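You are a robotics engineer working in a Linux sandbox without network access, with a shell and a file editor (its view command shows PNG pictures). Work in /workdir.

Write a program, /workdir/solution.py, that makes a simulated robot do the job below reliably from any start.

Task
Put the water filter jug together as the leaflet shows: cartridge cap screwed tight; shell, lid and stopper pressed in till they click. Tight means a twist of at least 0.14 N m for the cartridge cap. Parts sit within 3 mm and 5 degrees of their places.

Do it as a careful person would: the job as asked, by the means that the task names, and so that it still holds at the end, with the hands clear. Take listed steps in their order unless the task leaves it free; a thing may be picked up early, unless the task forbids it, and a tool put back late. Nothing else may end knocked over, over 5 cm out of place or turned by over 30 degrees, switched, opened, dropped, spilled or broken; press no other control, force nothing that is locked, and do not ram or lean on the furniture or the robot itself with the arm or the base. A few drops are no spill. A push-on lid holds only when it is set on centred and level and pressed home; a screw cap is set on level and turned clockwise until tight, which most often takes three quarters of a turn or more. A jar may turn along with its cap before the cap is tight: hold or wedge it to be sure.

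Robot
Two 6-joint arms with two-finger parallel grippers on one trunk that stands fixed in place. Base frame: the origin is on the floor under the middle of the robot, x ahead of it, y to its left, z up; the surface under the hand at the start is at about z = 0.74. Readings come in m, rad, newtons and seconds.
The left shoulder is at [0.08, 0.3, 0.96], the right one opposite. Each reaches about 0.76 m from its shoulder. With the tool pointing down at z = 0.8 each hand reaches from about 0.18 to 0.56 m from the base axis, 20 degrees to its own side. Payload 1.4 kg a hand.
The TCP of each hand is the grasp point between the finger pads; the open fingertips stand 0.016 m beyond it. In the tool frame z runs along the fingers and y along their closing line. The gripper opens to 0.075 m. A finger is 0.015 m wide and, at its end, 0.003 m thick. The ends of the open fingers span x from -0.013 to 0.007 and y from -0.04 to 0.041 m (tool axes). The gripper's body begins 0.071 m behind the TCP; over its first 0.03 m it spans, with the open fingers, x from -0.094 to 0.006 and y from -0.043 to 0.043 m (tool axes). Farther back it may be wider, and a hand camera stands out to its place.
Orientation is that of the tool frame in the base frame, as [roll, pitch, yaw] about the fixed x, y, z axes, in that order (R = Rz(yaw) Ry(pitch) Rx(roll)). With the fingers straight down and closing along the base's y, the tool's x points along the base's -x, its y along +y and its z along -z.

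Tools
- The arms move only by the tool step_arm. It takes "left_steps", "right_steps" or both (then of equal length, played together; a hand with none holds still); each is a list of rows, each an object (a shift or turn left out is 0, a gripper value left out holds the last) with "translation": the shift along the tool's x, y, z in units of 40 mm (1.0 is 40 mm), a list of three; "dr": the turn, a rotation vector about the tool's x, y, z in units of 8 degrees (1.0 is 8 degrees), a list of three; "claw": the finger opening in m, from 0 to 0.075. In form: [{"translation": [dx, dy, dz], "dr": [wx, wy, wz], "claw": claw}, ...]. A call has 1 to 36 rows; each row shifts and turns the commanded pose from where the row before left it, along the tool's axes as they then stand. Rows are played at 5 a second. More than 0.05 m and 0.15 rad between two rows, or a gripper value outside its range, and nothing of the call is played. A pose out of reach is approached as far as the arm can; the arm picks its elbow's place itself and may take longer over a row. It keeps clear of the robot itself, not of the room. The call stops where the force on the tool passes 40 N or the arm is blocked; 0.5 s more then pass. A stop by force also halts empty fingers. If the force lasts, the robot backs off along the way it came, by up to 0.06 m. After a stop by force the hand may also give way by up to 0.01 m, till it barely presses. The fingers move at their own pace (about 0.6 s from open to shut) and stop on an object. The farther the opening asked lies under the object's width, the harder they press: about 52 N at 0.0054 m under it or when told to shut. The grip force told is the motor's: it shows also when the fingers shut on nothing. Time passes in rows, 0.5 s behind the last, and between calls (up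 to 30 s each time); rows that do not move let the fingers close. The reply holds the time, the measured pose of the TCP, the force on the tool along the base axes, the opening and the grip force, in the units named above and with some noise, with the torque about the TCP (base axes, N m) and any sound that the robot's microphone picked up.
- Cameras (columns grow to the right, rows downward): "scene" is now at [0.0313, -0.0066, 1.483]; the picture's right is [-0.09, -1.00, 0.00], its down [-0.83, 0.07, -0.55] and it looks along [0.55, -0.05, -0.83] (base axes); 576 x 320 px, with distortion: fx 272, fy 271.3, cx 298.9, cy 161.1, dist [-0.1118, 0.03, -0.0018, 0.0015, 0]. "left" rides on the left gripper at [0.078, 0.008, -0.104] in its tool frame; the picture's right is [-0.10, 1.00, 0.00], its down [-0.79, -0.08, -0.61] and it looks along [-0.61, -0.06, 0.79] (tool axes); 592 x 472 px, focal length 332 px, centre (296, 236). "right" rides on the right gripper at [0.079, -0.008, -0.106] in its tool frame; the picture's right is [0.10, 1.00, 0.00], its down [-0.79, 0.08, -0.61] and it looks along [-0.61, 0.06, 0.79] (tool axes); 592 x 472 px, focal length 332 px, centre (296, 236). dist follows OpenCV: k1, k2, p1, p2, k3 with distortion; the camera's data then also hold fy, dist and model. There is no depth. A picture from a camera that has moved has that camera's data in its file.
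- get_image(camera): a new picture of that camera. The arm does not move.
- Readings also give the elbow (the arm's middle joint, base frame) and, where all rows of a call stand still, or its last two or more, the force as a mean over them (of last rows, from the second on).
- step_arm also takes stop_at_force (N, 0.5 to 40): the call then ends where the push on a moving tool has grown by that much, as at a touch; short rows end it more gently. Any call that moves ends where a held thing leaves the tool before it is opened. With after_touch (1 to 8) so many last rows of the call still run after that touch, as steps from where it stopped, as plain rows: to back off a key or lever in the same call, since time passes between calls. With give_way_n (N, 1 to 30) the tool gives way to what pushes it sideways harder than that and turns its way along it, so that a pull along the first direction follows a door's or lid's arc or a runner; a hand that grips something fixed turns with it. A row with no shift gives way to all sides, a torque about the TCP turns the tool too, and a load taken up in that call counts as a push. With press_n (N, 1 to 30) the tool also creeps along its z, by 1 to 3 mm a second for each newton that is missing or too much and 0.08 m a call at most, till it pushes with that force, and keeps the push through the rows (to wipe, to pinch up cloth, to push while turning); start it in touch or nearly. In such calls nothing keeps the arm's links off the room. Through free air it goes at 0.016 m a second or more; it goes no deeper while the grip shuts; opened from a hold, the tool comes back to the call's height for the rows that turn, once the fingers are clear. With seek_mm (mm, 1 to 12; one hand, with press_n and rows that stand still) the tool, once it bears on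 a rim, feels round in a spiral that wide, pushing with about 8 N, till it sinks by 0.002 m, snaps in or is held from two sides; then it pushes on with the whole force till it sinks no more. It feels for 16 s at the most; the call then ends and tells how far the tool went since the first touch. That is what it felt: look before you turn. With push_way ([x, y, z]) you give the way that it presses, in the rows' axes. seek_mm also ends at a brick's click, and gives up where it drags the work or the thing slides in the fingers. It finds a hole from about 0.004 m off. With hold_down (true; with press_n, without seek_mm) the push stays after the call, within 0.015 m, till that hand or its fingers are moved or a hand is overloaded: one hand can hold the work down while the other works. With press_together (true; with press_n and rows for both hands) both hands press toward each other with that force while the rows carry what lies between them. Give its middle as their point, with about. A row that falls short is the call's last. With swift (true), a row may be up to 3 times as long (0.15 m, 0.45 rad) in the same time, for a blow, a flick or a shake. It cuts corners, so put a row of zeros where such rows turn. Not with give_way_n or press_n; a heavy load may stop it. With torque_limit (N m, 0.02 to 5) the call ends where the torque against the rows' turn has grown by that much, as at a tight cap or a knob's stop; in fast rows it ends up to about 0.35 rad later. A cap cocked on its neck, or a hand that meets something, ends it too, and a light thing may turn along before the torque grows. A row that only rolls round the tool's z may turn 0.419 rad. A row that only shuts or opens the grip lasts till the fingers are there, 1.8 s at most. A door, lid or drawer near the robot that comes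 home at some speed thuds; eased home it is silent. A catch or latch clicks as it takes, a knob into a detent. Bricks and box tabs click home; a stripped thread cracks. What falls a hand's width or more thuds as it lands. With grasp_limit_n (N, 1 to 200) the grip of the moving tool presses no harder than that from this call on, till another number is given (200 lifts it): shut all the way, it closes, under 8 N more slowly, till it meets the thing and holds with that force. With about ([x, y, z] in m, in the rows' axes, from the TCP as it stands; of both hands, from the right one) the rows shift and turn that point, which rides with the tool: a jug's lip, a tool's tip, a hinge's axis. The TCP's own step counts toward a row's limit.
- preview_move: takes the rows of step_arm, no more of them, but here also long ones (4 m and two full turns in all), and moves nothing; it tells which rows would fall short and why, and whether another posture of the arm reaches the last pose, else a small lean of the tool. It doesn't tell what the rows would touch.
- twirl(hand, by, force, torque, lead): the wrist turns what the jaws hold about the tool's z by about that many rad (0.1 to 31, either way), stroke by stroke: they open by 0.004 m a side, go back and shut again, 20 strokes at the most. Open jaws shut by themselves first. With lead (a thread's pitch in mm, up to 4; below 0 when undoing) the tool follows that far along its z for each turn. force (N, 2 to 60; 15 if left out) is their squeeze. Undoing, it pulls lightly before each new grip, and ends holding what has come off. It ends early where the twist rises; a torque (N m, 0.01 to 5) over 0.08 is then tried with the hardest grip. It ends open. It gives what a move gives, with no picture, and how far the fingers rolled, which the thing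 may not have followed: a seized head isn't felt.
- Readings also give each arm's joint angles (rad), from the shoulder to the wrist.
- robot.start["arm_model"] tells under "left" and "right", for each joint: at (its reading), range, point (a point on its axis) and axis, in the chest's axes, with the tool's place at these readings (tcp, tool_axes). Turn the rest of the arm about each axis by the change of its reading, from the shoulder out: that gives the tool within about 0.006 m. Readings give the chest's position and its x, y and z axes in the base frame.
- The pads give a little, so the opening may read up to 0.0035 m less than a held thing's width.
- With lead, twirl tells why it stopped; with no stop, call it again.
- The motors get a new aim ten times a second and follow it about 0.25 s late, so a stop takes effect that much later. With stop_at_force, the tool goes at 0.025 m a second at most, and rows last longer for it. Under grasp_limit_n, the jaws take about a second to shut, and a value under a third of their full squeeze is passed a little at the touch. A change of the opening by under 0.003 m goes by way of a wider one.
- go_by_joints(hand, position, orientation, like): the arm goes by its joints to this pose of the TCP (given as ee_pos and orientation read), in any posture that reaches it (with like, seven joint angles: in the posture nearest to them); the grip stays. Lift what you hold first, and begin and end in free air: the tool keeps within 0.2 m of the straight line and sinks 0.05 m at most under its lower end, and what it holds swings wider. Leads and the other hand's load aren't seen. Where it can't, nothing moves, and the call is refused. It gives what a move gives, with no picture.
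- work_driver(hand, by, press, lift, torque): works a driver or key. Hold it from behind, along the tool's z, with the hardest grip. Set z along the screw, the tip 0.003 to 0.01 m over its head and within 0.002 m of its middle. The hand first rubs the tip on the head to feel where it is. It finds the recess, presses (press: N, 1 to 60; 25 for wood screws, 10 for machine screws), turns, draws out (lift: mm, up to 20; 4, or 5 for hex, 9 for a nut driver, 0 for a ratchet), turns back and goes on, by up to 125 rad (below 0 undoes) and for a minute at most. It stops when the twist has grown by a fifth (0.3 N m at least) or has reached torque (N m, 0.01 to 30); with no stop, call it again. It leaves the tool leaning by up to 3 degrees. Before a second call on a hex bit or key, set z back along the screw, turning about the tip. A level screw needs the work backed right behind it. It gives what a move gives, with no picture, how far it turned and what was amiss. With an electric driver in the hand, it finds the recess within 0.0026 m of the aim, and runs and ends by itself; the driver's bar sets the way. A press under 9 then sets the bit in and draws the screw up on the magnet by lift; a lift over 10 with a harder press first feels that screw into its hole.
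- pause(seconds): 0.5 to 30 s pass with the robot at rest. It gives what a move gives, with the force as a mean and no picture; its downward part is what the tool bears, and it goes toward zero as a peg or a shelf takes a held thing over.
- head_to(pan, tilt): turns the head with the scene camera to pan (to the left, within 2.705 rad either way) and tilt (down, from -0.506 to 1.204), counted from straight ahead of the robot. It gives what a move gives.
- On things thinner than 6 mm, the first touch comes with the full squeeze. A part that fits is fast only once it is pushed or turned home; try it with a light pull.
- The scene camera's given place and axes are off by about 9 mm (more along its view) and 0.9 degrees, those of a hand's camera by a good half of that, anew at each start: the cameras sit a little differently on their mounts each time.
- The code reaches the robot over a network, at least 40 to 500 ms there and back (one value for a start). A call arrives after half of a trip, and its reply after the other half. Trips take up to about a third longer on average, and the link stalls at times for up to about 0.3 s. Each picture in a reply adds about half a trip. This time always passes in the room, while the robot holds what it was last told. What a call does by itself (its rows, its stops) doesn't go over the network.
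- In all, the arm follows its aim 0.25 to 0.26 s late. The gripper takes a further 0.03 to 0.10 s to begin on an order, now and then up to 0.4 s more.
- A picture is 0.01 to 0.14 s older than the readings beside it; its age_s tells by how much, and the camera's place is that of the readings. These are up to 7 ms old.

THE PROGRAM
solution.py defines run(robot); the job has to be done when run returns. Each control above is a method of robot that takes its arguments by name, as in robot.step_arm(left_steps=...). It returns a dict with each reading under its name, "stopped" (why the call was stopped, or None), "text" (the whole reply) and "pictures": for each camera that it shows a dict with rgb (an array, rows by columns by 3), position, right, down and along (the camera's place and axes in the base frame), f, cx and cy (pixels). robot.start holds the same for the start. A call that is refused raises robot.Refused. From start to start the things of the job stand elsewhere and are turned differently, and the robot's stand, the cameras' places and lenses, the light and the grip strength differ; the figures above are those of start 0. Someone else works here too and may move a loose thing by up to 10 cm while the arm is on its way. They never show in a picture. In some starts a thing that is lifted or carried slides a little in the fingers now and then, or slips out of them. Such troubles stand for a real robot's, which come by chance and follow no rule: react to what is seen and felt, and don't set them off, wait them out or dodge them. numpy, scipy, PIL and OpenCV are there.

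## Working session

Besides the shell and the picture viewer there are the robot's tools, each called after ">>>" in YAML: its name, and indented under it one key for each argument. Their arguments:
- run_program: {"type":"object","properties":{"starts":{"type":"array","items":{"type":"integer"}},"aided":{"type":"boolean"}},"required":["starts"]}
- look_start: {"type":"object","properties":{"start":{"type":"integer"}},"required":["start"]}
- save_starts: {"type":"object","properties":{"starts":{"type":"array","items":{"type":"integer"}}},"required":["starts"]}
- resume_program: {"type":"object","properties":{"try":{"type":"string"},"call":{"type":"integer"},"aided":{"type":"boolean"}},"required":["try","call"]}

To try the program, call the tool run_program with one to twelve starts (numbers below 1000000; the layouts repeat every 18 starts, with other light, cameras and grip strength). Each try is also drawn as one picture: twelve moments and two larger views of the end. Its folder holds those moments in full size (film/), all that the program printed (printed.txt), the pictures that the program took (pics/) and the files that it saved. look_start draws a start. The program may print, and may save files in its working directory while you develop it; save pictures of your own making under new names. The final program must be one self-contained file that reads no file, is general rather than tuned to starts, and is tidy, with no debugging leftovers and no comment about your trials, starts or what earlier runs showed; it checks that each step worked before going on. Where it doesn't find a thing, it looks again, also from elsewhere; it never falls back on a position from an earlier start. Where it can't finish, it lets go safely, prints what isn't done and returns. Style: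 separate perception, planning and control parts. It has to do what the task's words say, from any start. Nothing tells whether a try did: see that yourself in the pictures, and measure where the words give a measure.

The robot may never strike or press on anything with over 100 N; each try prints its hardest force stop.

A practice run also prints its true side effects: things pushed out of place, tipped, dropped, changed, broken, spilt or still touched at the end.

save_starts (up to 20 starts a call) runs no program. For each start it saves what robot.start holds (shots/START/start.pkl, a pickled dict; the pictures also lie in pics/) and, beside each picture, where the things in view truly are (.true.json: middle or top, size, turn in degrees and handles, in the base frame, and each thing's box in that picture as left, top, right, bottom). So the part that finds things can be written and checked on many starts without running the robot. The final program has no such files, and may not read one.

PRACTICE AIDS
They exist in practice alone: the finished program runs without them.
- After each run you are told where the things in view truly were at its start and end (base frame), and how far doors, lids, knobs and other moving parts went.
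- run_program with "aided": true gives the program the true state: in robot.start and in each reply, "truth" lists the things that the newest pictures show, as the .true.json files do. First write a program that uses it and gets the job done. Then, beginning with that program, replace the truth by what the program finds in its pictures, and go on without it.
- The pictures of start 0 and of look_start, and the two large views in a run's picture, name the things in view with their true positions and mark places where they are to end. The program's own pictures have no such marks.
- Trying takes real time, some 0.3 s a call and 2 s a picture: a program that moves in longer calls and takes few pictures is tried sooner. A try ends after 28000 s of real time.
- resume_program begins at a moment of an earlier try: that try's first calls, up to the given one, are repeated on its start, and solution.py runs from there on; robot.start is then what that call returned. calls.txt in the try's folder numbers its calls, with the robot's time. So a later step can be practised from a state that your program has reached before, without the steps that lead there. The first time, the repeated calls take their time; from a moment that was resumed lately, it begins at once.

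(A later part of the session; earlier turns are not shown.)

```bash
cd /workdir; cat src/40_kinematics.py src/50_planning.py
```

```text
# ======================================================================================
# Planning: the arm's kinematics
# ======================================================================================

SIDES = {"left": 1, "right": -1}
POINTING_DOWN = np.diag([-1.0, 1.0, -1.0])
UPPER_ARM, FOREARM, FOREARM_BEND = 0.264, np.hypot(0.245, 0.06), np.arctan2(0.06, 0.245)
WRIST_LINK, WRIST_IN_TOOL = 0.074, np.array([-0.044, 0, -0.1663])
# Joints: base turn, shoulder, elbow, wrist pitch, wrist sway, wrist roll.
JOINT_LOW = np.array([-1.9, -1.2, FOREARM_BEND + 0.25, -1.536, -1.536, -2.059])
JOINT_HIGH = np.array([1.9, 2.059, 2.9, 1.536, 1.536, 2.059])
JOINT_STIFFNESS = np.array([80.0, 80, 80, 10, 10, 10])
MAX_OPENING = 0.075


def arm_base(hand):
    return np.array([0.06, 0.3 * SIDES[hand], 0.96])


def tool_axes(yaw, lean):
    """The fingers point down, leaning toward the direction yaw; the camera is on the other side."""
    return rot_z(yaw) @ rot_y(-lean) @ POINTING_DOWN


def solve_joints(hand, R, p):
    """Joint angles for tool poses (n, 3, 3), (n, 3), and how far each posture is from the nearest limit."""
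    wrist = p + R @ WRIST_IN_TOOL - arm_base(hand)
    base = np.arctan2(wrist[:, 1], wrist[:, 0])
    M = Rotation.from_rotvec(-base[:, None] * UP).as_matrix() @ R @ POINTING_DOWN
    pitch = np.arctan2(M[:, 0, 2], M[:, 2, 2])
    out = np.hypot(wrist[:, 0], wrist[:, 1]) - 0.02 + WRIST_LINK * np.sin(pitch)
    up = wrist[:, 2] + WRIST_LINK * np.cos(pitch)
    bend = np.arccos(np.clip((out ** 2 + up ** 2 - UPPER_ARM ** 2 - FOREARM ** 2) / (2 * UPPER_ARM * FOREARM), -1, 1))
    shoulder = np.arctan2(out, up) - np.arctan2(FOREARM * np.sin(bend), UPPER_ARM + FOREARM * np.cos(bend))
    elbow = bend + FOREARM_BEND
    joints = np.c_[base, shoulder, elbow, np.pi + pitch - shoulder - elbow,
                   -np.arcsin(M[:, 1, 2].clip(-1, 1)), np.arctan2(M[:, 1, 0], M[:, 1, 1])]
    return joints, np.minimum(joints - JOINT_LOW, JOINT_HIGH - joints).min(1)


def joints_at(hand, pose):
    return solve_joints(hand, pose.R[None], pose.p[None])[0][0]


def slack_at(hand, pose):
    return float(solve_joints(hand, pose.R[None], pose.p[None])[1][0])


def place_links(hand, joints):
    """For postures (n, 6): the tool's axes and place, and the places of the elbow and the forearm's end."""
    base, shoulder, elbow, wrist, sway, roll = joints.T
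    outward = np.c_[np.cos(base), np.sin(base), 0 * base]

    def link(length, angle):
        return length * (np.sin(angle)[:, None] * outward + np.cos(angle)[:, None] * UP)

    at_elbow = arm_base(hand) + 0.02 * outward + link(UPPER_ARM, shoulder)
    at_forearm = at_elbow + link(FOREARM, shoulder + elbow - FOREARM_BEND)
    pitch = shoulder + elbow + wrist
    turn = Rotation.from_euler("ZYX", np.c_[base, pitch - np.pi, sway]) * Rotation.from_rotvec(roll[:, None] * UP)
    R = turn.as_matrix() @ POINTING_DOWN
    return R, at_forearm + link(WRIST_LINK, pitch) - R @ WRIST_IN_TOOL, at_elbow, at_forearm


def poses_at(hand, joints):
    return [Pose(R, p) for R, p in zip(*place_links(hand, np.atleast_2d(joints))[:2])]


def pushing_aim(hand, pose, force, point):
    """What to command so that the soft joints, held at a pose, push with a force at a point, without torque."""
    joints = joints_at(hand, pose)
    local = pose.inverse().apply(point)
    here, *nudged = (p.apply(local) for p in poses_at(hand, joints + 1e-5 * np.eye(7, 6, -1)))
    torques = (np.array(nudged) - here) @ force / 1e-5
    return poses_at(hand, joints + torques / JOINT_STIFFNESS)[0]


# ======================================================================================
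# Planning: grasps, regrasps and paths
# ======================================================================================

PINCH = MM * np.array([-2.0, 0, 8])  # the point between the pads that a part's axis passes through
TIP_CORNERS = MM * np.array([(5.0, 0, 16.5), (-9, 0, 14)])
HEADINGS = np.arange(0, 360, 10) * DEG
REGRASP_COST = 3.0
BLIND_ROOM = 0.025  # the clearance wanted where no picture guides the hand
CRAMPED = 20.0  # the cost of a pose that leaves no room for corrections
CAMERA_IN_TOOL = np.array([0.079, 0, -0.106])


def hand_balls(opening):
    """Balls that cover a hand, in tool axes: x, y, z, radius, and the room wanted around each."""
    half = opening / 2 / MM
    balls = [(x, side * (half + y), z, radius, room) for side in (1, -1) for x, y, z, radius, room in (
        (3, 1.5, 14.5, 2, 4), (-7, 1.5, 12, 2, 4), (2, 3, 0, 3.5, 6), (-16, 3, 0, 3.5, 6), (0, 5, -15, 5.5, 10),
        (-27, 5, -15, 5.5, 10), (-3, 9, -33, 9, 15), (-38, 9, -33, 9, 15), (-7, 13, -57, 13, 20), (-35, 13, -57, 13, 20),
        (-62, 13, -59, 13, 20))]
    balls += [(x, y, -82, 16, 20) for x in (-80, -44, -9) for y in (-32, 0, 32)]
    balls += [(-44, 0, -120, 34, 20), (-44, 0, -166, 48, 20), (25, 0, -102, 10, 20), (55, 0, -106, 10, 20), (84, 0, -112, 25, 20)]
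    return MM * np.array(balls, float)


def load_balls(held):
    """Balls that cover a part in the hand."""
    radius = min(held.shape.height / 2, 0.02)
    e1, e2 = across(held.axis)
    return np.array([(*(held.at(h) + (held.shape.radius - radius) * (np.cos(a) * e1 + np.sin(a) * e2)), 1.15 * radius, 0.02)
                     for h in (radius, held.shape.height - radius) for a in np.arange(8) * np.pi / 4])


def opening_for(part):
    return min(MAX_OPENING, part.width + 0.03)


def grasp(part, lean, side=1):
    """The part as it lies in the tool frame when the fingers hold it, leaning from its axis."""
    axis = -np.array([np.sin(lean), 0, np.cos(lean)])
    height = part.tips + ((PINCH - TIP_CORNERS) @ axis).max()
    return Body(part, PINCH - height * axis + [0, side * part.wall, 0], axis)


def touch(part, lean):
    """The part as it lies in the tool frame when the fingertips rest on its top."""
    axis = -np.array([np.sin(lean), 0, np.cos(lean)])
    return Body(part, TIP_CORNERS[0] - part.height * axis, axis)


def lean_of(held):
    return float(np.arctan2(-held.axis[0], -held.axis[2]))


def carrying(pose, held, body):
    """The tool pose nearest to a given one at which a held part coincides with a body."""
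    R = swing(pose.R @ held.axis, body.axis) @ pose.R
    return Pose(R, body.foot - R @ held.foot)


def all_round(held, body):
    """The tool poses, all round a body's axis, at which a held part coincides with it."""
    R = Rotation.from_rotvec(HEADINGS[:, None] * body.axis).as_matrix() @ swing(held.axis, body.axis)
    return R, body.foot - R @ held.foot


def backing(R):
    """The way along which a hand comes to a part on the table and leaves it."""
    return unit(UP - R[..., 2])


def headroom(part):
    """The way from where a part is let go in the jug up to where it is clear of everything there."""
    return (max(TANK.height * (part is not TANK), part.mouth) + 0.022 - part.release) * UP


def least_awkward(options):
    cost, *choice = min(options, key=lambda option: option[0], default=[np.inf])
    if not np.isfinite(cost):
        raise Trouble("neither hand can get there")
    return choice


def turned_over(body):
    return Body(body.shape, body.top, -body.axis)


class Planner:
    def __init__(self, scene):
        self.scene = scene

    def room(self, hand, joints, opening, held=None, ignore=(), beside=None, blind=False):
        """For each posture: the least clearance of the arm, as a share of the clearance wanted."""
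        centres, radius, wanted = self.arm_balls(hand, joints, opening, held)
        distance = self.scene.distance(centres.reshape(-1, 3), ignore).reshape(centres.shape[:2])
        if beside is not None:
            for centre, size in zip(*beside):
                distance = np.minimum(distance, np.linalg.norm(centres - centre, axis=2) - size)
        return ((distance - radius) / (BLIND_ROOM if blind else wanted)).min(1)

    @staticmethod
    def arm_balls(hand, joints, opening, held=None):
        R, p, elbow, forearm = place_links(hand, joints)
        balls = hand_balls(opening) if held is None else np.vstack([hand_balls(opening), load_balls(held)])
        shares = np.linspace(0, 1, 5)[:, None]
        centres = np.concatenate([p[:, None] + balls[:, :3] @ R.transpose(0, 2, 1),
                                  elbow[:, None] + shares * (forearm - elbow)[:, None]], axis=1)
        return centres, np.r_[balls[:, 3], np.full(5, 0.05)], np.r_[balls[:, 4], np.full(5, 0.02)]

    def cost(self, hand, R, p, opening, shifts, ignore, blind=False):
        """How awkward tool poses are: infinite if they can't be taken, or not with their shifts."""
        joints, slack = solve_joints(hand, R, p)
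        cost = np.full(len(p), np.inf)
        good = np.flatnonzero(slack > 0.03)
        if not len(good):
            return cost
        R, p, slack = R[good], p[good], slack[good]
        room = self.room(hand, joints[good], opening, ignore=ignore, blind=blind)
        sideways = unit(np.cross(UP, p - arm_base(hand)))
        for shift in shifts:
            shifted, more = solve_joints(hand, R, p + np.broadcast_to(shift, (len(cost), 3))[good])
            slack = np.minimum(slack, more)
            room = np.minimum(room, self.room(hand, shifted, opening, ignore=ignore))
        possible = (slack > 0) & (room > 0)
        for nod in (4 * DEG, -4 * DEG):
            slack = np.minimum(slack, solve_joints(hand, Rotation.from_rotvec(nod * sideways).as_matrix() @ R, p)[1])
        strain = 2 * np.exp(-slack / 0.12) + 6 * np.exp(-2.2 * room.clip(0)) + 0.12 * (joints[good, 4:] ** 2).sum(1)
        cost[good] = np.where(possible, strain + CRAMPED * ((slack < 0.01) | (room < 0.15)), np.inf)
        return cost

    @staticmethod
    def cheapest(cost, R, p):
        best = int(np.argmin(cost))
        return float(cost[best]), Pose(R[best], p[best])

    def on_table(self, hand, held, body):
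        """The best pose in which to take a body from the table, or leave it there, with a grasp."""
        R, p = all_round(held, body)
        cost = self.cost(hand, R, p, opening_for(body.shape), [0.045 * backing(R), 0.04 * UP], [body.shape])
        return self.cheapest(cost + 1.5 * R[:, 2, 1] ** 2, R, p)

    def round_jug(self, hand, held, opening):
        """The cost of each pose, all round, in which a hand holds a part at its place in the jug, and those poses."""
        part, lean = held.shape, lean_of(held)
        R, p = all_round(held, self.scene.seated(part, part.release))
        excess = 1.5 * (abs(lean - 10 * DEG) / (part.lean - 10 * DEG)) ** 3 + CRAMPED * (abs(lean) > part.lean + 5 * DEG)
        return self.cost(hand, R, p, opening, [headroom(part)], [part, JUG]) + excess, R, p

    def at_jug(self, hand, held):
        """The best pose in which to let a part go at its place in the jug."""
        return self.cheapest(*self.round_jug(hand, held, held.shape.width))

    def turning(self, part):
        """How best to turn a fitted part clockwise: the hand, the grasp, the first pose and the angle of a stroke."""
        options = []
        for hand in SIDES:
            for held in (grasp(part, lean) for lean in np.arange(0, 41, 5) * DEG):
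                cost, R, p = self.round_jug(hand, held, part.width + 0.012)
                for steps in (3, 4, 6, 8):
                    worst = np.max([np.roll(cost, k) for k in range(steps + 2)], axis=0)
                    total, pose = self.cheapest(worst + 12 / steps, R, p)
                    options.append((total, hand, held, pose, steps * HEADINGS[1]))
        return least_awkward(options)

    def pressing(self, part, force):
        """How best to push on a fitted part: the hand, the part as it then lies under the fingers, and the pose."""
        options, body = [], self.scene.seated(part)
        for hand in SIDES:
            for lean in np.arange(10, 46, 5) * DEG:
                R, p = all_round(touch(part, lean), body)
                cost, pose = self.cheapest(self.cost(hand, R, p, part.press, [0.06 * UP], [part, JUG]), R, p)
                if np.isfinite(cost):
                    slack = slack_at(hand, pushing_aim(hand, pose, -force * UP, body.top))
                    options.append((cost + 3 * np.exp(-slack / 0.15) + 2 * lean, hand, touch(part, lean), pose))
        return least_awkward(options)

    def laying_aside(self, hand, held):
        """Where best to set a held part down."""
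        places = [place for tilt in held.shape.rests for place in self.resting_places(held.shape, tilt)]
        return least_awkward([(self.on_table(hand, held, place)[0] + 3 * place.tilt, place) for place in places])[0]

    def resting_places(self, part, tilt):
        """Free places on the board and the table where a part could be set down at a tilt."""
        bodies = []
        for spot in self.scene.free_spots(part, 0.05 if tilt == 0 else 0.08):
            for azimuth in np.arange(0, 360, 30) * DEG if 0 < tilt < 3 else [0]:
                bodies.append(self.scene.lying(part, spot, tilted(tilt, azimuth)))
        return bodies

    def next_move(self, body):
        """How to go on with a part on the table: (hand, grasp, pose to take it in, where to set it down).
        The last is None if it can go straight into the jug."""
        part = body.shape
        grasps = [(hand, grasp(part, lean * DEG, side)) for hand in SIDES for side in ((1, -1) if part.wall else (1,))
                  for lean in (-50, -45, -40, -30, -15, 0, 10, 15, 20, 25, 30, 35, 40, 45, 50, 55, 60, 70)]
        picks = [self.on_table(hand, held, body) for hand, held in grasps]
        if part is BLOCK and body.tilt > 45 * DEG:
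            picks = [min(pick, self.on_table(hand, held, turned_over(body)), key=lambda option: option[0])
                     for pick, (hand, held) in zip(picks, grasps)]
        to_pick = np.array([cost for cost, _ in picks])
        onward = np.array([self.at_jug(hand, held)[0] for hand, held in grasps])
        stops, places, table = [None] * len(grasps), [], np.zeros((0, len(grasps)))
        for regrasps, tilt in enumerate(part.rests, 1):
            if (to_pick + onward).min() < regrasps * (REGRASP_COST + 2):
                break
            more = self.resting_places(part, tilt)
            places += more
            rows = [[self.on_table(hand, held, place)[0] for hand, held in grasps] for place in more]
            table = np.vstack([table, np.reshape(rows, (-1, len(grasps)))])
            for _ in range(3 if places else 0):
                via = table + REGRASP_COST + (table + onward).min(1, keepdims=True)
                for g in np.flatnonzero(via.min(0) < onward):
                    onward[g], stops[g] = via[:, g].min(), places[via[:, g].argmin()]
        return least_awkward([(cost + rest, hand, held, pose, stop)
                              for (cost, pose), rest, (hand, held), stop in zip(picks, onward, grasps, stops)])

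    def viewpoint(self, body, hands=SIDES, avoid=(), lean=0.0, distance=0.19):
        """A hand and a pose from which its camera sees a body well, from another side than the poses to avoid."""
        options, target = [], body.centre
        for hand in hands:
            yaws, leans, farther = (a.ravel() for a in np.meshgrid(
                bearing(target - arm_base(hand)) + np.arange(-90, 91, 15) * DEG, np.arange(-10, 41, 10) * DEG, (0, 0.04, 0.09)))
            R = np.array([tool_axes(a, b) for a, b in zip(yaws, leans)])
            camera = target - R @ unit([-0.45, 0, 0.9]) * (distance + body.shape.height / 2 + farther)[:, None]
            p = camera - R @ CAMERA_IN_TOOL
            cost = 2 * self.cost(hand, R, p, MAX_OPENING, [], [], blind=True) + 5 * (leans - lean) ** 2 + 12 * farther
            line = target + np.linspace(0.1, 0.9, 9)[:, None, None] * (camera - target)
            gap = self.scene.distance(line.reshape(-1, 3), [body.shape], ground=False).reshape(9, -1).min(0)
            cost += 2 * np.exp(-gap.clip(-0.01) / 0.012)
            for pose in avoid:
                cost += 4 * np.exp(-np.linalg.norm(camera - pose.apply(CAMERA_IN_TOOL), axis=1) / 0.06)
            least, pose = self.cheapest(cost, R, p)
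            options.append((least, hand, pose))
        return least_awkward(options)

    def path(self, hand, start, goal, opening, held, beside):
        """Postures through which an arm gets from one pose to another, clear of everything; None if there are none."""
        ends = np.array([joints_at(hand, start), joints_at(hand, goal)])
        ignore = [held.shape] if held else []
        room_at_ends = self.room(hand, ends, opening, held, ignore, beside, blind=True)

        def shortfall(route):
            joints = np.vstack([np.linspace(a, b, 2 + int(np.abs(b - a).max() / 0.035)) for a, b in zip(route, route[1:])])
            away = np.abs(joints[:, None] - ends).max(2)
            wanted = np.minimum(1.2, (room_at_ends - 0.15 + 2.5 * away).min(1))
            room = self.room(hand, joints, opening, held, ignore, beside, blind=True)
            return (wanted - room).max()

        def raised(pose, z, pull):
            outward = flat(pose.p - arm_base(hand))
            p = pose.p - unit(outward) * min(pull, max(0.0, norm(outward) - 0.25)) + max(0.0, z - pose.p[2]) * UP
            trials = [Pose(rot(np.cross(unit(outward), UP) * nod) @ pose.R, p) for nod in np.arange(0, 70, 5) * DEG]
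            return next((joints_at(hand, t) for t in trials if slack_at(hand, t) > 0.08), joints_at(hand, pose))

        levels = [(z, pull) for z in (0.86, 0.93, 1.0, 1.06, 1.12) for pull in (0, 0.1, 0.3)]
        firsts = [ends[0]] + [raised(start, *level) for level in levels]
        lasts = [ends[1]] + [raised(goal, *level) for level in levels]
        routes = [np.array([ends[0], a, b, ends[1]]) for a in np.unique(firsts, axis=0) for b in np.unique(lasts, axis=0)]
        routes.sort(key=lambda route: np.linalg.norm(np.diff(route, axis=0), axis=1).sum())
        best, least = None, 0.6
        for route in routes:
            lack = shortfall(route)
            if lack <= 0:
                return route
            if lack < least:
                best, least = route, lack
        return best
```

```bash
cd /workdir; cat src/30_scene.py src/35_survey.py; cat dev/log.py
```

```text
# ======================================================================================
# Perception: what is known of the table
# ======================================================================================

SHOULDER_PLATE = (np.array([0.04, 0, 0.8]), np.array([0.28, 0.86, 0.19]))
HEAD_MAST = (np.array([0, 0, 1.2]), np.array([0.1, 0.1, 0.7]))
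BACKDROP = 0.22  # from the board's middle to the leaflet and the baskets, which lean away


class Scene:
    """The board, the jug on it, the parts that lie about and those that are in the jug, in the base frame."""

    def __init__(self, board, eye):
        self.board = board  # the middle of its upper face
        self.eye = eye  # the place of the head's camera
        self.jug = Jug(board.p, UP, -board.R[:, 1])
        self.loose, self.inserted = {}, []
        self.ruled_out = []  # parts, each with a spot where a close look did not find it

    def shift(self, by):
        self.board, self.eye, self.jug = self.board.shifted(by), self.eye + by, self.jug.shifted(by)
        self.loose = {part: body.shifted(by) for part, body in self.loose.items()}

    def seated(self, part, height=None):
        """A part on the jug's axis: at its seat, or at another height over the tank's underside."""
        return Body(part, self.jug.at(TANK_OVER_JUG + (part.seat if height is None else height)))

    def bodies(self, ignore=()):
        everything = [self.jug, *self.loose.values(), *map(self.seated, self.inserted)]
        return [body for body in everything if body.shape not in ignore]

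    def beside_board(self, points):
        """How far points are from the board, seen from above; below zero over it."""
        return box_distance(self.board.inverse().apply(points)[..., :2], 0, BOARD_SIZE[:2])

    def distance(self, points, ignore=(), ground=True):
        """How far points are from the nearest thing."""
        local = self.board.inverse().apply(points)
        distances = [box_distance(points, *SHOULDER_PLATE), box_distance(points, *HEAD_MAST),
                     0.9 * (BACKDROP - local[:, 0] + 0.45 * local[:, 2])]
        if ground:
            distances += [points[:, 2] - TABLE_Z, box_distance(local, -BOARD_SIZE[2] / 2 * UP, BOARD_SIZE)]
        return np.min(distances + [body.distance(points) for body in self.bodies(ignore)], axis=0)

    def may_hold(self, part, spot):
        """Whether a part could lie at a spot on the table."""
        x, y, _ = self.board.inverse().apply(spot)
        return (-0.21 < x < BACKDROP and abs(y) < 0.58 and norm(flat(spot - self.jug.foot)) > 0.05 + 0.7 * part.radius
                and all(other is not part or norm(flat(spot - place)) > 0.025 for other, place in self.ruled_out))

    def lying(self, part, spot, axis):
        """A part with its middle over a spot: at rest on the board, or else touching the table."""
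        body = Body(part, flat(spot) - unit(axis) * part.height / 2, axis)
        on_board = self.beside_board(spot) < 0.4 * part.radius and np.abs(part.rests - body.tilt).min() < DEG
        return body.shifted(((BOARD_Z if on_board else TABLE_Z) - body.extent()[0]) * UP)

    def settled(self, body, guess):
        """A body that a hand has seen, freed of that hand's errors: at rest, and in the line in which the head saw it."""
        rest = min(body.shape.rests, key=lambda tilt: abs(tilt - body.tilt))
        axis = tilted(rest, bearing(body.axis)) if abs(rest - body.tilt) < 6 * DEG else body.axis
        if norm(flat(body.centre - guess.centre)) > 0.025:
            return self.lying(body.shape, body.centre, axis)
        body, sight = self.lying(body.shape, guess.centre, axis), guess.centre - self.eye
        return body.shifted(flat(sight) * (body.centre - guess.centre)[2] / sight[2])

    def likely_axes(self, part, spot):
        """The ways in which a part tends to lie at a spot: upright, propped on the board's edge, or on its side."""
        axes = [UP]
        if abs(self.beside_board(spot)) < part.radius + 0.02:
            outward = [self.beside_board(spot + step) - self.beside_board(spot - step) for step in 0.005 * np.eye(3)]
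            steepest = np.arctan(1.3 * BOARD_SIZE[2] / part.radius)
            axes += [tilted(share * steepest, bearing(outward)) for share in (0.55, 0.95)]
        for tilt in part.rests[1:]:
            axes += [tilted(tilt, azimuth) for azimuth in np.arange(0, 360 if tilt < 3 else 1, 20) * DEG]
        return axes

    def free_spots(self, part, margin, apart=0.07):
        """Spots on the board, or on the table next to it, with a margin of room around the part."""
        grid = np.array([(x, y, 0.02) for x in np.arange(-0.15, 0.081, 0.01) for y in np.arange(-0.46, 0.461, 0.02)])
        spots = self.board.apply(grid)
        room = np.minimum(self.distance(spots, [part], ground=False), np.linalg.norm(spots - self.jug.foot, axis=1) - JUG.radius)
        spare = np.minimum(room - margin, np.abs(self.beside_board(spots)) - margin / 8) - part.radius
        chosen = []
        for i in np.argsort(-spare):
            if spare[i] > 0 and all(norm(spots[i] - other) > apart for other in chosen):
                chosen.append(spots[i])
        return chosen


def recognise(view, scene, guess, radius=0.035):
    """Finds what lies where a part is thought to be: that part or one like it, in any likely way.
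    Gives the match and the body."""
    others = scene.bodies([guess.shape])
    window = view.f * radius / norm(guess.centre - view.camera.p)
    fits = [(0.0, [guess])]
    for part in PARTS:
        if part.colour == guess.shape.colour and abs(part.radius - guess.shape.radius) < 0.01 and part not in scene.inserted:
            trials = []
            for axis in [guess.axis] + scene.likely_axes(part, guess.centre):
                trials += slide(view, [scene.lying(part, guess.centre, axis)], others, window, 1)
            fits += [locate(view, start, others, 0.014, 0.2) for _, start in best_first(trials)[:4]]
    match, (body,) = max(fits, key=lambda fit: fit[0] - 0.04 * fit[1][0].tilt)
    return match, body


def seat_of(view, tank, part, others):
    """Finds a part on the axis of the tank. Gives the match, its height over the tank's underside and its tilt there."""
    starts = [Body(part, tank.at(part.seat + rise), tank.axis) for rise in np.arange(-2, 13, 2) * MM]
    match, (body,) = best_first(refine(view, [start], others, (3, 2, 1.5, 1), (5e-5, 5e-5, 0.01), 0.05) for start in starts)[0]
    return match, float((body.foot - tank.foot) @ tank.axis), angle_between(body.axis, tank.axis)


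def tank_offset(view, stack, handle):
    """Finds the jug's wall under the tank and what is on it. Gives the match and the tank's offset from the jug's axis."""
    tank = stack[0]
    jug = Jug(tank.at(-TANK_OVER_JUG), tank.axis, handle)
    starts = [jug] + [jug.shifted(3 * MM * heading(azimuth)) for azimuth in np.arange(8) * np.pi / 4]
    match, (jug,) = best_first(refine(view, [start], stack, (2, 1.5, 1, 1), (0.005, 0.005, 1e-5), 1e-3) for start in starts)[0]
    return match, flat(tank.at(TANK.mouth) - jug.top)


class Fix:
    """Where the fitted tank's underside is for one arm, from a look by its hand. The readings misjudge how
    the hand leans, and the upright tank shows by how much."""

    def __init__(self, tool, tank):
        level = swing(tank.axis, UP)
        self.origin = tool.p + level @ (tank.foot - tool.p)
        self.skew = Pose(tool.R.T @ level @ tool.R)

    def expected(self, tool, body):
        """A body counted from the tank's underside, as the hand's camera should find it."""
        return body.shifted(self.origin).moved(tool @ (tool @ self.skew).inverse())

    def place_of(self, tool, held):
        """A part given in the tool frame, counted from the tank's underside."""
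        return held.moved(tool @ self.skew).shifted(-self.origin)

    def pose_for(self, near, held, height):
        """The tool pose that puts a held part upright at a height on the tank's axis."""
        return carrying(near @ self.skew, held, Body(held.shape, self.origin + height * UP)) @ self.skew.inverse()


# ======================================================================================
# Perception: searching a picture by colour
# ======================================================================================

SPOTTED = 0.3  # the least score at which a patch of colour may be a part


def ramp(value, low, high):
    return ((value - low) / (high - low)).clip(0, 1)


class Survey:
    """Finds the board, the jug and the parts in a view by their colours and silhouettes."""

    def __init__(self, view):
        self.view = view
        small = cv2.pyrDown(view.rgb) + 10
        palest = small[small.min(2) >= np.percentile(small.min(2), 96)].mean(0)
        r, g, b = np.moveaxis(small * np.clip(palest.mean() / palest, 0.88, 1.14), 2, 0)
        light = np.percentile(r[r / b >= min(1.4, np.percentile(r / b, 90))], 92)
        blue = ramp(b / r, 0.95, 1.5) * ramp(r / light, 0.75, 0.55)
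        tints = {"blue": blue, "yellow": ramp((g - b) / r, 0.27, 0.43) * ramp(r / g, 0.9, 1.0),
                 "white": ramp(b / light, 0.45, 0.8) * ramp(b / r, 0.7, 0.9) * (1 - blue),
                 "black": ramp(r / light, 0.55, 0.35) * ramp(b / r, 1.5, 1.25) * ramp(b / r, 0.6, 0.85)}
        self.tints = {colour: (tint * view.free[::2, ::2]).astype(np.float32) for colour, tint in tints.items()}

    def board(self):
        """The frame of the board's upper face and its length as seen, or None."""
        yellow = cv2.morphologyEx(self.tints["yellow"], cv2.MORPH_OPEN, np.ones((5, 5)))
        points = self.view.on_level(2 * np.argwhere(yellow > 0.5)[:, ::-1], BOARD_Z)
        if len(points) < 500:
            return None
        board = Pose(p=np.median(points, axis=0))
        for margin in (0.05, 0.05, 0.05, 0.02):
            near = points[box_distance(board.inverse().apply(points), 0, BOARD_SIZE) < margin]
            if len(near) < 500:
                return None
            middle, size, angle = cv2.minAreaRect(near[:, :2].astype(np.float32))
            board = Pose(rot_z(((angle + 45) % 90 - 45) * DEG), (*middle, BOARD_Z))
        return board.shifted((min(size) - BOARD_SIZE[0]) / 2 * board.R[:, 0]), max(size) + 4 * MM

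    def silhouettes(self, bodies):
        return [cv2.convexHull(np.rint(8 * self.view.project(body.rims())).astype(np.int32)) for body in bodies]

    def erase(self, bodies):
        """Marks the area of bodies as explained."""
        for body, hull in zip(bodies, self.silhouettes(bodies)):
            cv2.fillConvexPoly(self.tints[body.shape.colour], hull, 0, shift=4)
            cv2.polylines(self.tints[body.shape.colour], [hull], True, 0, 3, shift=4)

    def match(self, bodies, radius):
        """Shifts bodies of one colour over the table to where that colour fills them and ends at their outline."""
        view, centre = self.view, bodies[0].centre
        scale = view.f / norm(centre - view.camera.p) / 2
        middle, tint = view.project(centre) / 2, self.tints[bodies[0].shape.colour]
        reach, ring = int(radius * scale) + 1, max(2, int(0.008 * scale))
        if np.any(middle < -reach) or np.any(middle > np.add(tint.shape[::-1], reach)) or scale > 1500:
            return 0.0, np.zeros(3)
        hulls = self.silhouettes(bodies)
        low, high = np.vstack(hulls).min((0, 1)) // 16 - ring, np.vstack(hulls).max((0, 1)) // 16 + ring + 2
        fine = np.zeros(4 * (high - low)[::-1], np.float32)
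        for hull in hulls:
            cv2.fillConvexPoly(fine, hull - 16 * low + 6, 1, shift=2)
        inside = cv2.resize(fine, None, fx=0.25, fy=0.25, interpolation=cv2.INTER_AREA)
        around = cv2.dilate(inside, cv2.getStructuringElement(cv2.MORPH_ELLIPSE, (2 * ring + 1,) * 2)) - inside
        area = cv2.warpAffine(tint, np.c_[np.eye(2), reach - low], (high - low + 2 * reach).tolist())
        _, score, _, best = cv2.minMaxLoc(cv2.matchTemplate(area, inside / inside.sum() - around / around.sum(), cv2.TM_CCORR))
        return score, view.on_level(2 * (middle + best - reach), centre[2]) - centre

    def jug(self, scene):
        """The match and the place of the jug, with what is in it, found by its handle."""
        trials = []
        for spot in scene.board.apply([(x, y, 0) for x in (-0.06, 0.06) for y in (-0.18, -0.06, 0.06, 0.18)]):
            for azimuth in np.arange(0, 360, 15) * DEG:
                jug = Jug(spot, UP, heading(azimuth))
                score, shift = self.match(jug.pieces()[1:], 0.065)
                trials.append((score, jug.shifted(shift)))
        fits = []
        for score, jug in best_first(trials)[:12]:
            jug = jug.shifted(self.match(jug.pieces()[1:], 0.015)[1])
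            stack = [Body(part, jug.at(TANK_OVER_JUG + part.seat)) for part in scene.inserted]
            match, (jug, *_) = refine(self.view, jug.pieces() + stack, (), (8, 6, 4, 3, 2, 1.5), (0.02, 0.02, 1e-4), (1e-3, 1e-3, 0.2))
            fits.append((match * (score > SPOTTED), Jug(flat(jug.foot) + BOARD_Z * UP, UP, jug.handle)))
        return best_first(fits)[0]

    def near(self, scene, part, spot):
        """The best score and body for a part that lies close to a spot, in any likely way."""
        trials = []
        for axis in scene.likely_axes(part, spot):
            body = scene.lying(part, spot, axis)
            score, shift = self.match([body], 0.02)
            trials.append((score - 0.04 * body.tilt, body.shifted(shift)))
        return best_first(trials)[0]

    def anywhere(self, scene, part):
        """The best score and body for a part on the table, away from where it is known not to be."""
        trials = []
        for spot in scene.board.apply([(x, y, 0) for x in (-0.15, -0.05, 0.05, 0.15) for y in np.arange(-0.5, 0.51, 0.1)]):
            body = scene.lying(part, spot, UP)
            score, shift = self.match([body], 0.055)
            if scene.may_hold(part, body.centre + shift):
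                trials.append((score, body.centre + shift))
        return best_first([(0.0, None)] + [self.near(scene, part, spot) for _, spot in best_first(trials)[:6]])[0]

    def update(self, scene, parts):
        """Brings the places of these loose parts up to date. One that is not seen stays where it was."""
        floor = rod("glare", "white", scene.jug.foot, scene.jug.at(4 * MM), JUG.radius)
        stack = [scene.seated(part) for part in scene.inserted]
        self.erase([floor, *scene.jug.pieces()[1:], *stack, *(b for b in scene.loose.values() if b.shape not in parts)])
        missing = []
        for part in sorted(parts, key=lambda part: -part.radius):
            score, body = self.near(scene, part, scene.loose[part].centre) if part in scene.loose else (0, None)
            if score > SPOTTED:
                scene.loose[part] = body
                self.erase([body])
            elif not (body and stack and self.view.overlap(stack[0], scene.loose[part])):
                missing.append(part)
        for part in missing:
            score, body = self.anywhere(scene, part)
            if score > SPOTTED:
                scene.loose[part] = body
                self.erase([body])


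# ---- development logging (not part of the final program)
import time, pickle, traceback, functools, os
np.set_printoptions(precision=1,suppress=True,linewidth=200)
cv2.setNumThreads(1)
LOG=open('log.txt','w');CALLS=open('moves.txt','w');D={'n':0,'t':0,'tiles':[],'depth':0,'fits':[],'job':None,'pic':0,'truth':{}}
def log(*a):
    print(f"[{D['n']} t{D['t']:.0f}]",*a,file=LOG,flush=True)
def mm(v): return np.round(np.asarray(v)*1000,1)
def show(b): return f"{b.shape.name} c{mm(b.centre)} ax{np.round(b.axis[:2]/DEG,1)} tilt{b.tilt/DEG:.1f}"
_call=Link.call
def call(self,tool,**kw):
    r=_call(self,tool,**kw);D['n']+=1;D['t']=r.get('time',D['t'])
    if tool=='get_image':
        D['pic']=D['n']
        for t in r.get('truth',[]): D['truth'][t['name']]=t
    hand=next((h for h in SIDES if h+'_steps' in kw),None)
    if hand and D['job']:
        a=D['job'].arms[hand];D.setdefault('tz',[]).append(int(round(a.torque[2]*100)))
        print(D['n'],f"t{D['t']:.1f}",hand[0],len(kw[hand+'_steps']),'p',mm(a.pose.p),'lag',mm(a.aim.p-a.pose.p),np.round(rotvec(a.aim.R@a.pose.R.T)/DEG,1),'F',a.force,'T',np.round(a.torque*100).astype(int),f'w{a.opening*1000:.1f}','q',np.round(joints_at(hand,a.pose)/DEG,1),'dq',np.round((joints_at(hand,a.aim)-joints_at(hand,a.pose))*1000).astype(int),file=CALLS,flush=True)
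    if r.get('stopped'): log('STOPPED',r['stopped'])
    for line in r['text'].split('\n'):
        if any(w in line.lower() for w in ('click','thud','crack','sound','heard','short')): log('TEXT',line[:300])
    return r
Link.call=call
def tile(view,bodies,others,label,size=300):
    pts,tan,con=outline(view,bodies,others)
    if len(pts)<3: pts=np.array([bodies[0].foot,bodies[0].top]);tan=np.ones((2,3));con=0*tan
    uv=view.project(pts);off,cl=view.edges(uv,view.normals(pts,tan),con,1.0)
    c=(uv.min(0)+uv.max(0))/2;z=size/((uv.max(0)-uv.min(0)).max()*1.15+30)
    M=np.array([[-z,0,size/2+z*c[0]],[0,-z,size/2+z*c[1]]])
    im=cv2.warpAffine((255*(view.rgb[:,:,::-1]/255)**.8).astype(np.uint8),M,(size,size),flags=cv2.INTER_CUBIC)
    for p,o,k in zip(uv@M[:,:2].T+M[:,2],off,cl):
        cv2.circle(im,tuple(np.rint(p*16).astype(int)),12,(0,200,0) if k>.4 and abs(o)<1 else (0,0,255),-1,cv2.LINE_AA,4)
    cv2.putText(im,label,(2,14),0,.45,(0,0,0),3);cv2.putText(im,label,(2,14),0,.45,(0,255,255),1)
    return im
def keep(view,start,found,others,match,label):
    D['tiles'].append(tile(view,found,others,f"{D['pic']} {label} {match:.2f}"))
    pack=lambda bs:[(b.shape.name,b.foot,b.axis,getattr(b,'handle',None)) for b in bs if b.shape.name!='handle']
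    D['fits'].append(dict(pic=D['pic'],label=label,match=match,camera=(view.camera.R,view.camera.p),free=np.packbits(view.free),start=pack(start),found=pack(found),others=pack(others)))
    log('   ',label,f'{match:.2f}',show(found[0]),'moved',mm(found[0].centre-start[0].centre))
def caller():
    import sys
    return sys._getframe(2).f_code.co_name
_locate,_recognise=locate,recognise
def locate(view,bodies,others=(),*a,**k):
    m,f=_locate(view,bodies,others,*a,**k)
    if not D['depth']: keep(view,bodies,f,others,m,caller())
    return m,f
def recognise(view,scene,guess,*a,**k):
    D['depth']+=1
    try: m,b=_recognise(view,scene,guess,*a,**k)
    finally: D['depth']-=1
    if not D['depth']: keep(view,[guess],[b],scene.bodies([guess.shape]),m,caller())
    return m,b
def truth_line():
    T=D['truth']
    if 'filter jug' not in T or not D['job'].scene: return
    j=T['filter jug'];o=np.array(j['centre'])-.0245*heading(j['yaw']*DEG);o[2]=.876
    log('  TRUTH jug',mm(o[:2]),j['yaw'],'|',' | '.join(f"{p.name} {mm(np.array(t['centre'])-o-p.height/2*UP)} y{t['yaw']:.0f} t{t['tilt']}" for p in PARTS for t in [T.get(NAMES[p])] if t and norm(flat(np.array(t['centre'])-o))<.06))
def snapshot(job):
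    B=lambda b:b and (b.shape.name,b.foot.tolist(),b.axis.tolist())
    Q=lambda p:(p.R.tolist(),p.p.tolist());S=job.scene
    if not S: return
    D.setdefault('states',{})[D['n']]=dict(arms={h:(Q(a.aim),B(a.held),Q(a.stated_mount),Q(a.mount)) for h,a in job.arms.items()},board=Q(S.board),eye=S.eye.tolist(),head=job.head_error.tolist(),done=[p.name for p in job.done],heard=list(job.link.heard),jug=(S.jug.foot.tolist(),S.jug.axis.tolist(),S.jug.handle.tolist()),loose=[B(b) for b in S.loose.values()],inserted=[p.name for p in S.inserted],readings={k:np.asarray(v).tolist() for k,v in job.link.readings.items() if k.startswith(('left_','right_'))},n=D['n'])
def restore(job,st):
    SH={s.name:s for s in (JUG,*PARTS)};B=lambda b:b and Body(SH[b[0]],b[1],b[2])
    for h,(aim,held,sm,m) in st['arms'].items():
        a=job.arms[h];a.aim,a.held,a.stated_mount,a.mount=Pose(*aim),B(held),Pose(*sm),Pose(*m)
    S=job.scene=Scene(Pose(*st['board']),np.array(st['eye']));job.head_error=np.array(st['head']);job.done=[SH[n] for n in st['done']];job.link.heard=list(st['heard']);S.jug=Jug(*st['jug']);S.loose={SH[b[0]]:B(b) for b in st['loose']};S.inserted=[SH[n] for n in st['inserted']]
    job.planner=Planner(S);D['n']=st['n']
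def traced(cls,name):
    f=getattr(cls,name)
    @functools.wraps(f)
    def g(self,*a,**k):
        log(name,*[x.name if isinstance(x,Shape) else x.hand if isinstance(x,Arm) else show(x) if isinstance(x,Body) else f'{x:.4f}' if isinstance(x,float) else str(x) if isinstance(x,Exception) else '' for x in a])
        if name in ('fetch','insert','press','screw','centre_tank','fit','recover'): snapshot(self)
        try: return f(self,*a,**k)
        except Trouble as e:
            if not hasattr(e,'seen'): e.seen=1;log('TROUBLE in',name,':',e)
            raise
    setattr(cls,name,g)
for n,f in list(vars(Job).items()):
    if callable(f) and not isinstance(f,staticmethod) and n not in ('__init__','other','park','take_fix','check_held','run','overview','travel','let_go','hover','search'): traced(Job,n)
_lower=Arm.lower
def lower(self,goal,point,*a,**k):
    m0=self.miss(goal,point);r=_lower(self,goal,point,*a,**k);log('  lower',r,'miss',mm(m0),'->',mm(self.miss(goal,point)));return r
Arm.lower=lower
_twist=Arm.twist
def twist(self,*a,**k):
    n0=D['n'];D['tz']=[];r=_twist(self,*a,**k);log('  twist',r,f'push {a[2]:.0f} span {a[1]/DEG:.0f} Tz',*D['tz']);return r
Arm.twist=twist
_bear=Arm.bear_down
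def bear_down(self,*a,**k):
    n0=D['n'];_bear(self,*a,**k);log('  bear_down steps',D['n']-n0-1,'clicked',self.link.clicked())
Arm.bear_down=bear_down
_seat,_toff=seat_of,tank_offset
def seat_of(view,tank,part,others):
    m,h,t=_seat(view,tank,part,others);b=Body(part,tank.at(h),tank.axis);keep(view,[b],[b],others,m,'seat');log(f'  SEAT {part.name} {m:.2f} h {h*1000:.1f} tilt {t/DEG:.1f}');return m,h,t
def tank_offset(view,stack,handle):
    m,o=_toff(view,stack,handle);j=Jug(stack[0].at(-TANK_OVER_JUG)-o,stack[0].axis,handle);keep(view,[j],[j],stack,m,'offset');log(f'  OFFSET {m:.2f}',mm(o),'sight',np.round(unit(stack[0].foot-view.camera.p),1));truth_line();return m,o
_upd,_sj=Survey.update,Survey.jug
def update(self,scene,parts):
    _upd(self,scene,parts);log('  SURVEY',*[f"{p.name.split()[-1]} {mm(scene.loose[p].centre[:2]).astype(int)}" if p in scene.loose else p.name+' --' for p in parts])
def sjug(self,scene):
    m,j=_sj(self,scene);log(f'  JUG {m:.2f}',mm(j.foot[:2]),f'{bearing(j.handle)/DEG:.0f}');return m,j
Survey.update,Survey.jug=update,sjug
_fix=Job.take_fix
def take_fix(self,arm,*a,**k):
    fix=_fix(self,arm,*a,**k)
    txt=''
    if arm.held:
        p=fix.place_of(arm.pose,arm.held);txt=f'held foot {mm(p.foot)} tilt {p.tilt/DEG:.1f} | in hand {mm(arm.held.foot)} lean {lean_of(arm.held)/DEG:.1f} side {arm.held.axis[1]/DEG:.1f}'
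    log('  FIX',mm(fix.origin),np.round(rotvec(fix.skew.R)[:2]/DEG,1),txt);truth_line()
    return fix
Job.take_fix=take_fix
def run(robot):
    t0,c0=time.time(),time.process_time()
    if 'STATE' in globals(): robot.start={**STATE['readings'],**robot.start}
    job=D['job']=Job(robot)
    try:
        if 'STATE' in globals(): restore(job,STATE);resumed(job)
        else: job.run()
    except Exception as e:
        log(traceback.format_exc());print('EXC',repr(e)[:200])
    T=D['tiles']
    for i in range(0,len(T),30):
        ims=T[i:i+30];ims=ims+[ims[0]*0]*(-len(ims)%6)
        cv2.imwrite(f'fits{i//30}.jpg',np.vstack([np.hstack(ims[j:j+6]) for j in range(0,len(ims),6)]))
    pickle.dump(D.get('states'),open('states.pkl','wb'))
    pickle.dump(D['fits'],open('fits.pkl','wb'))
    print(f"calls {D['n']} sim {D['t']:.0f} wall {time.time()-t0:.0f} cpu {time.process_time()-c0:.0f}")
```

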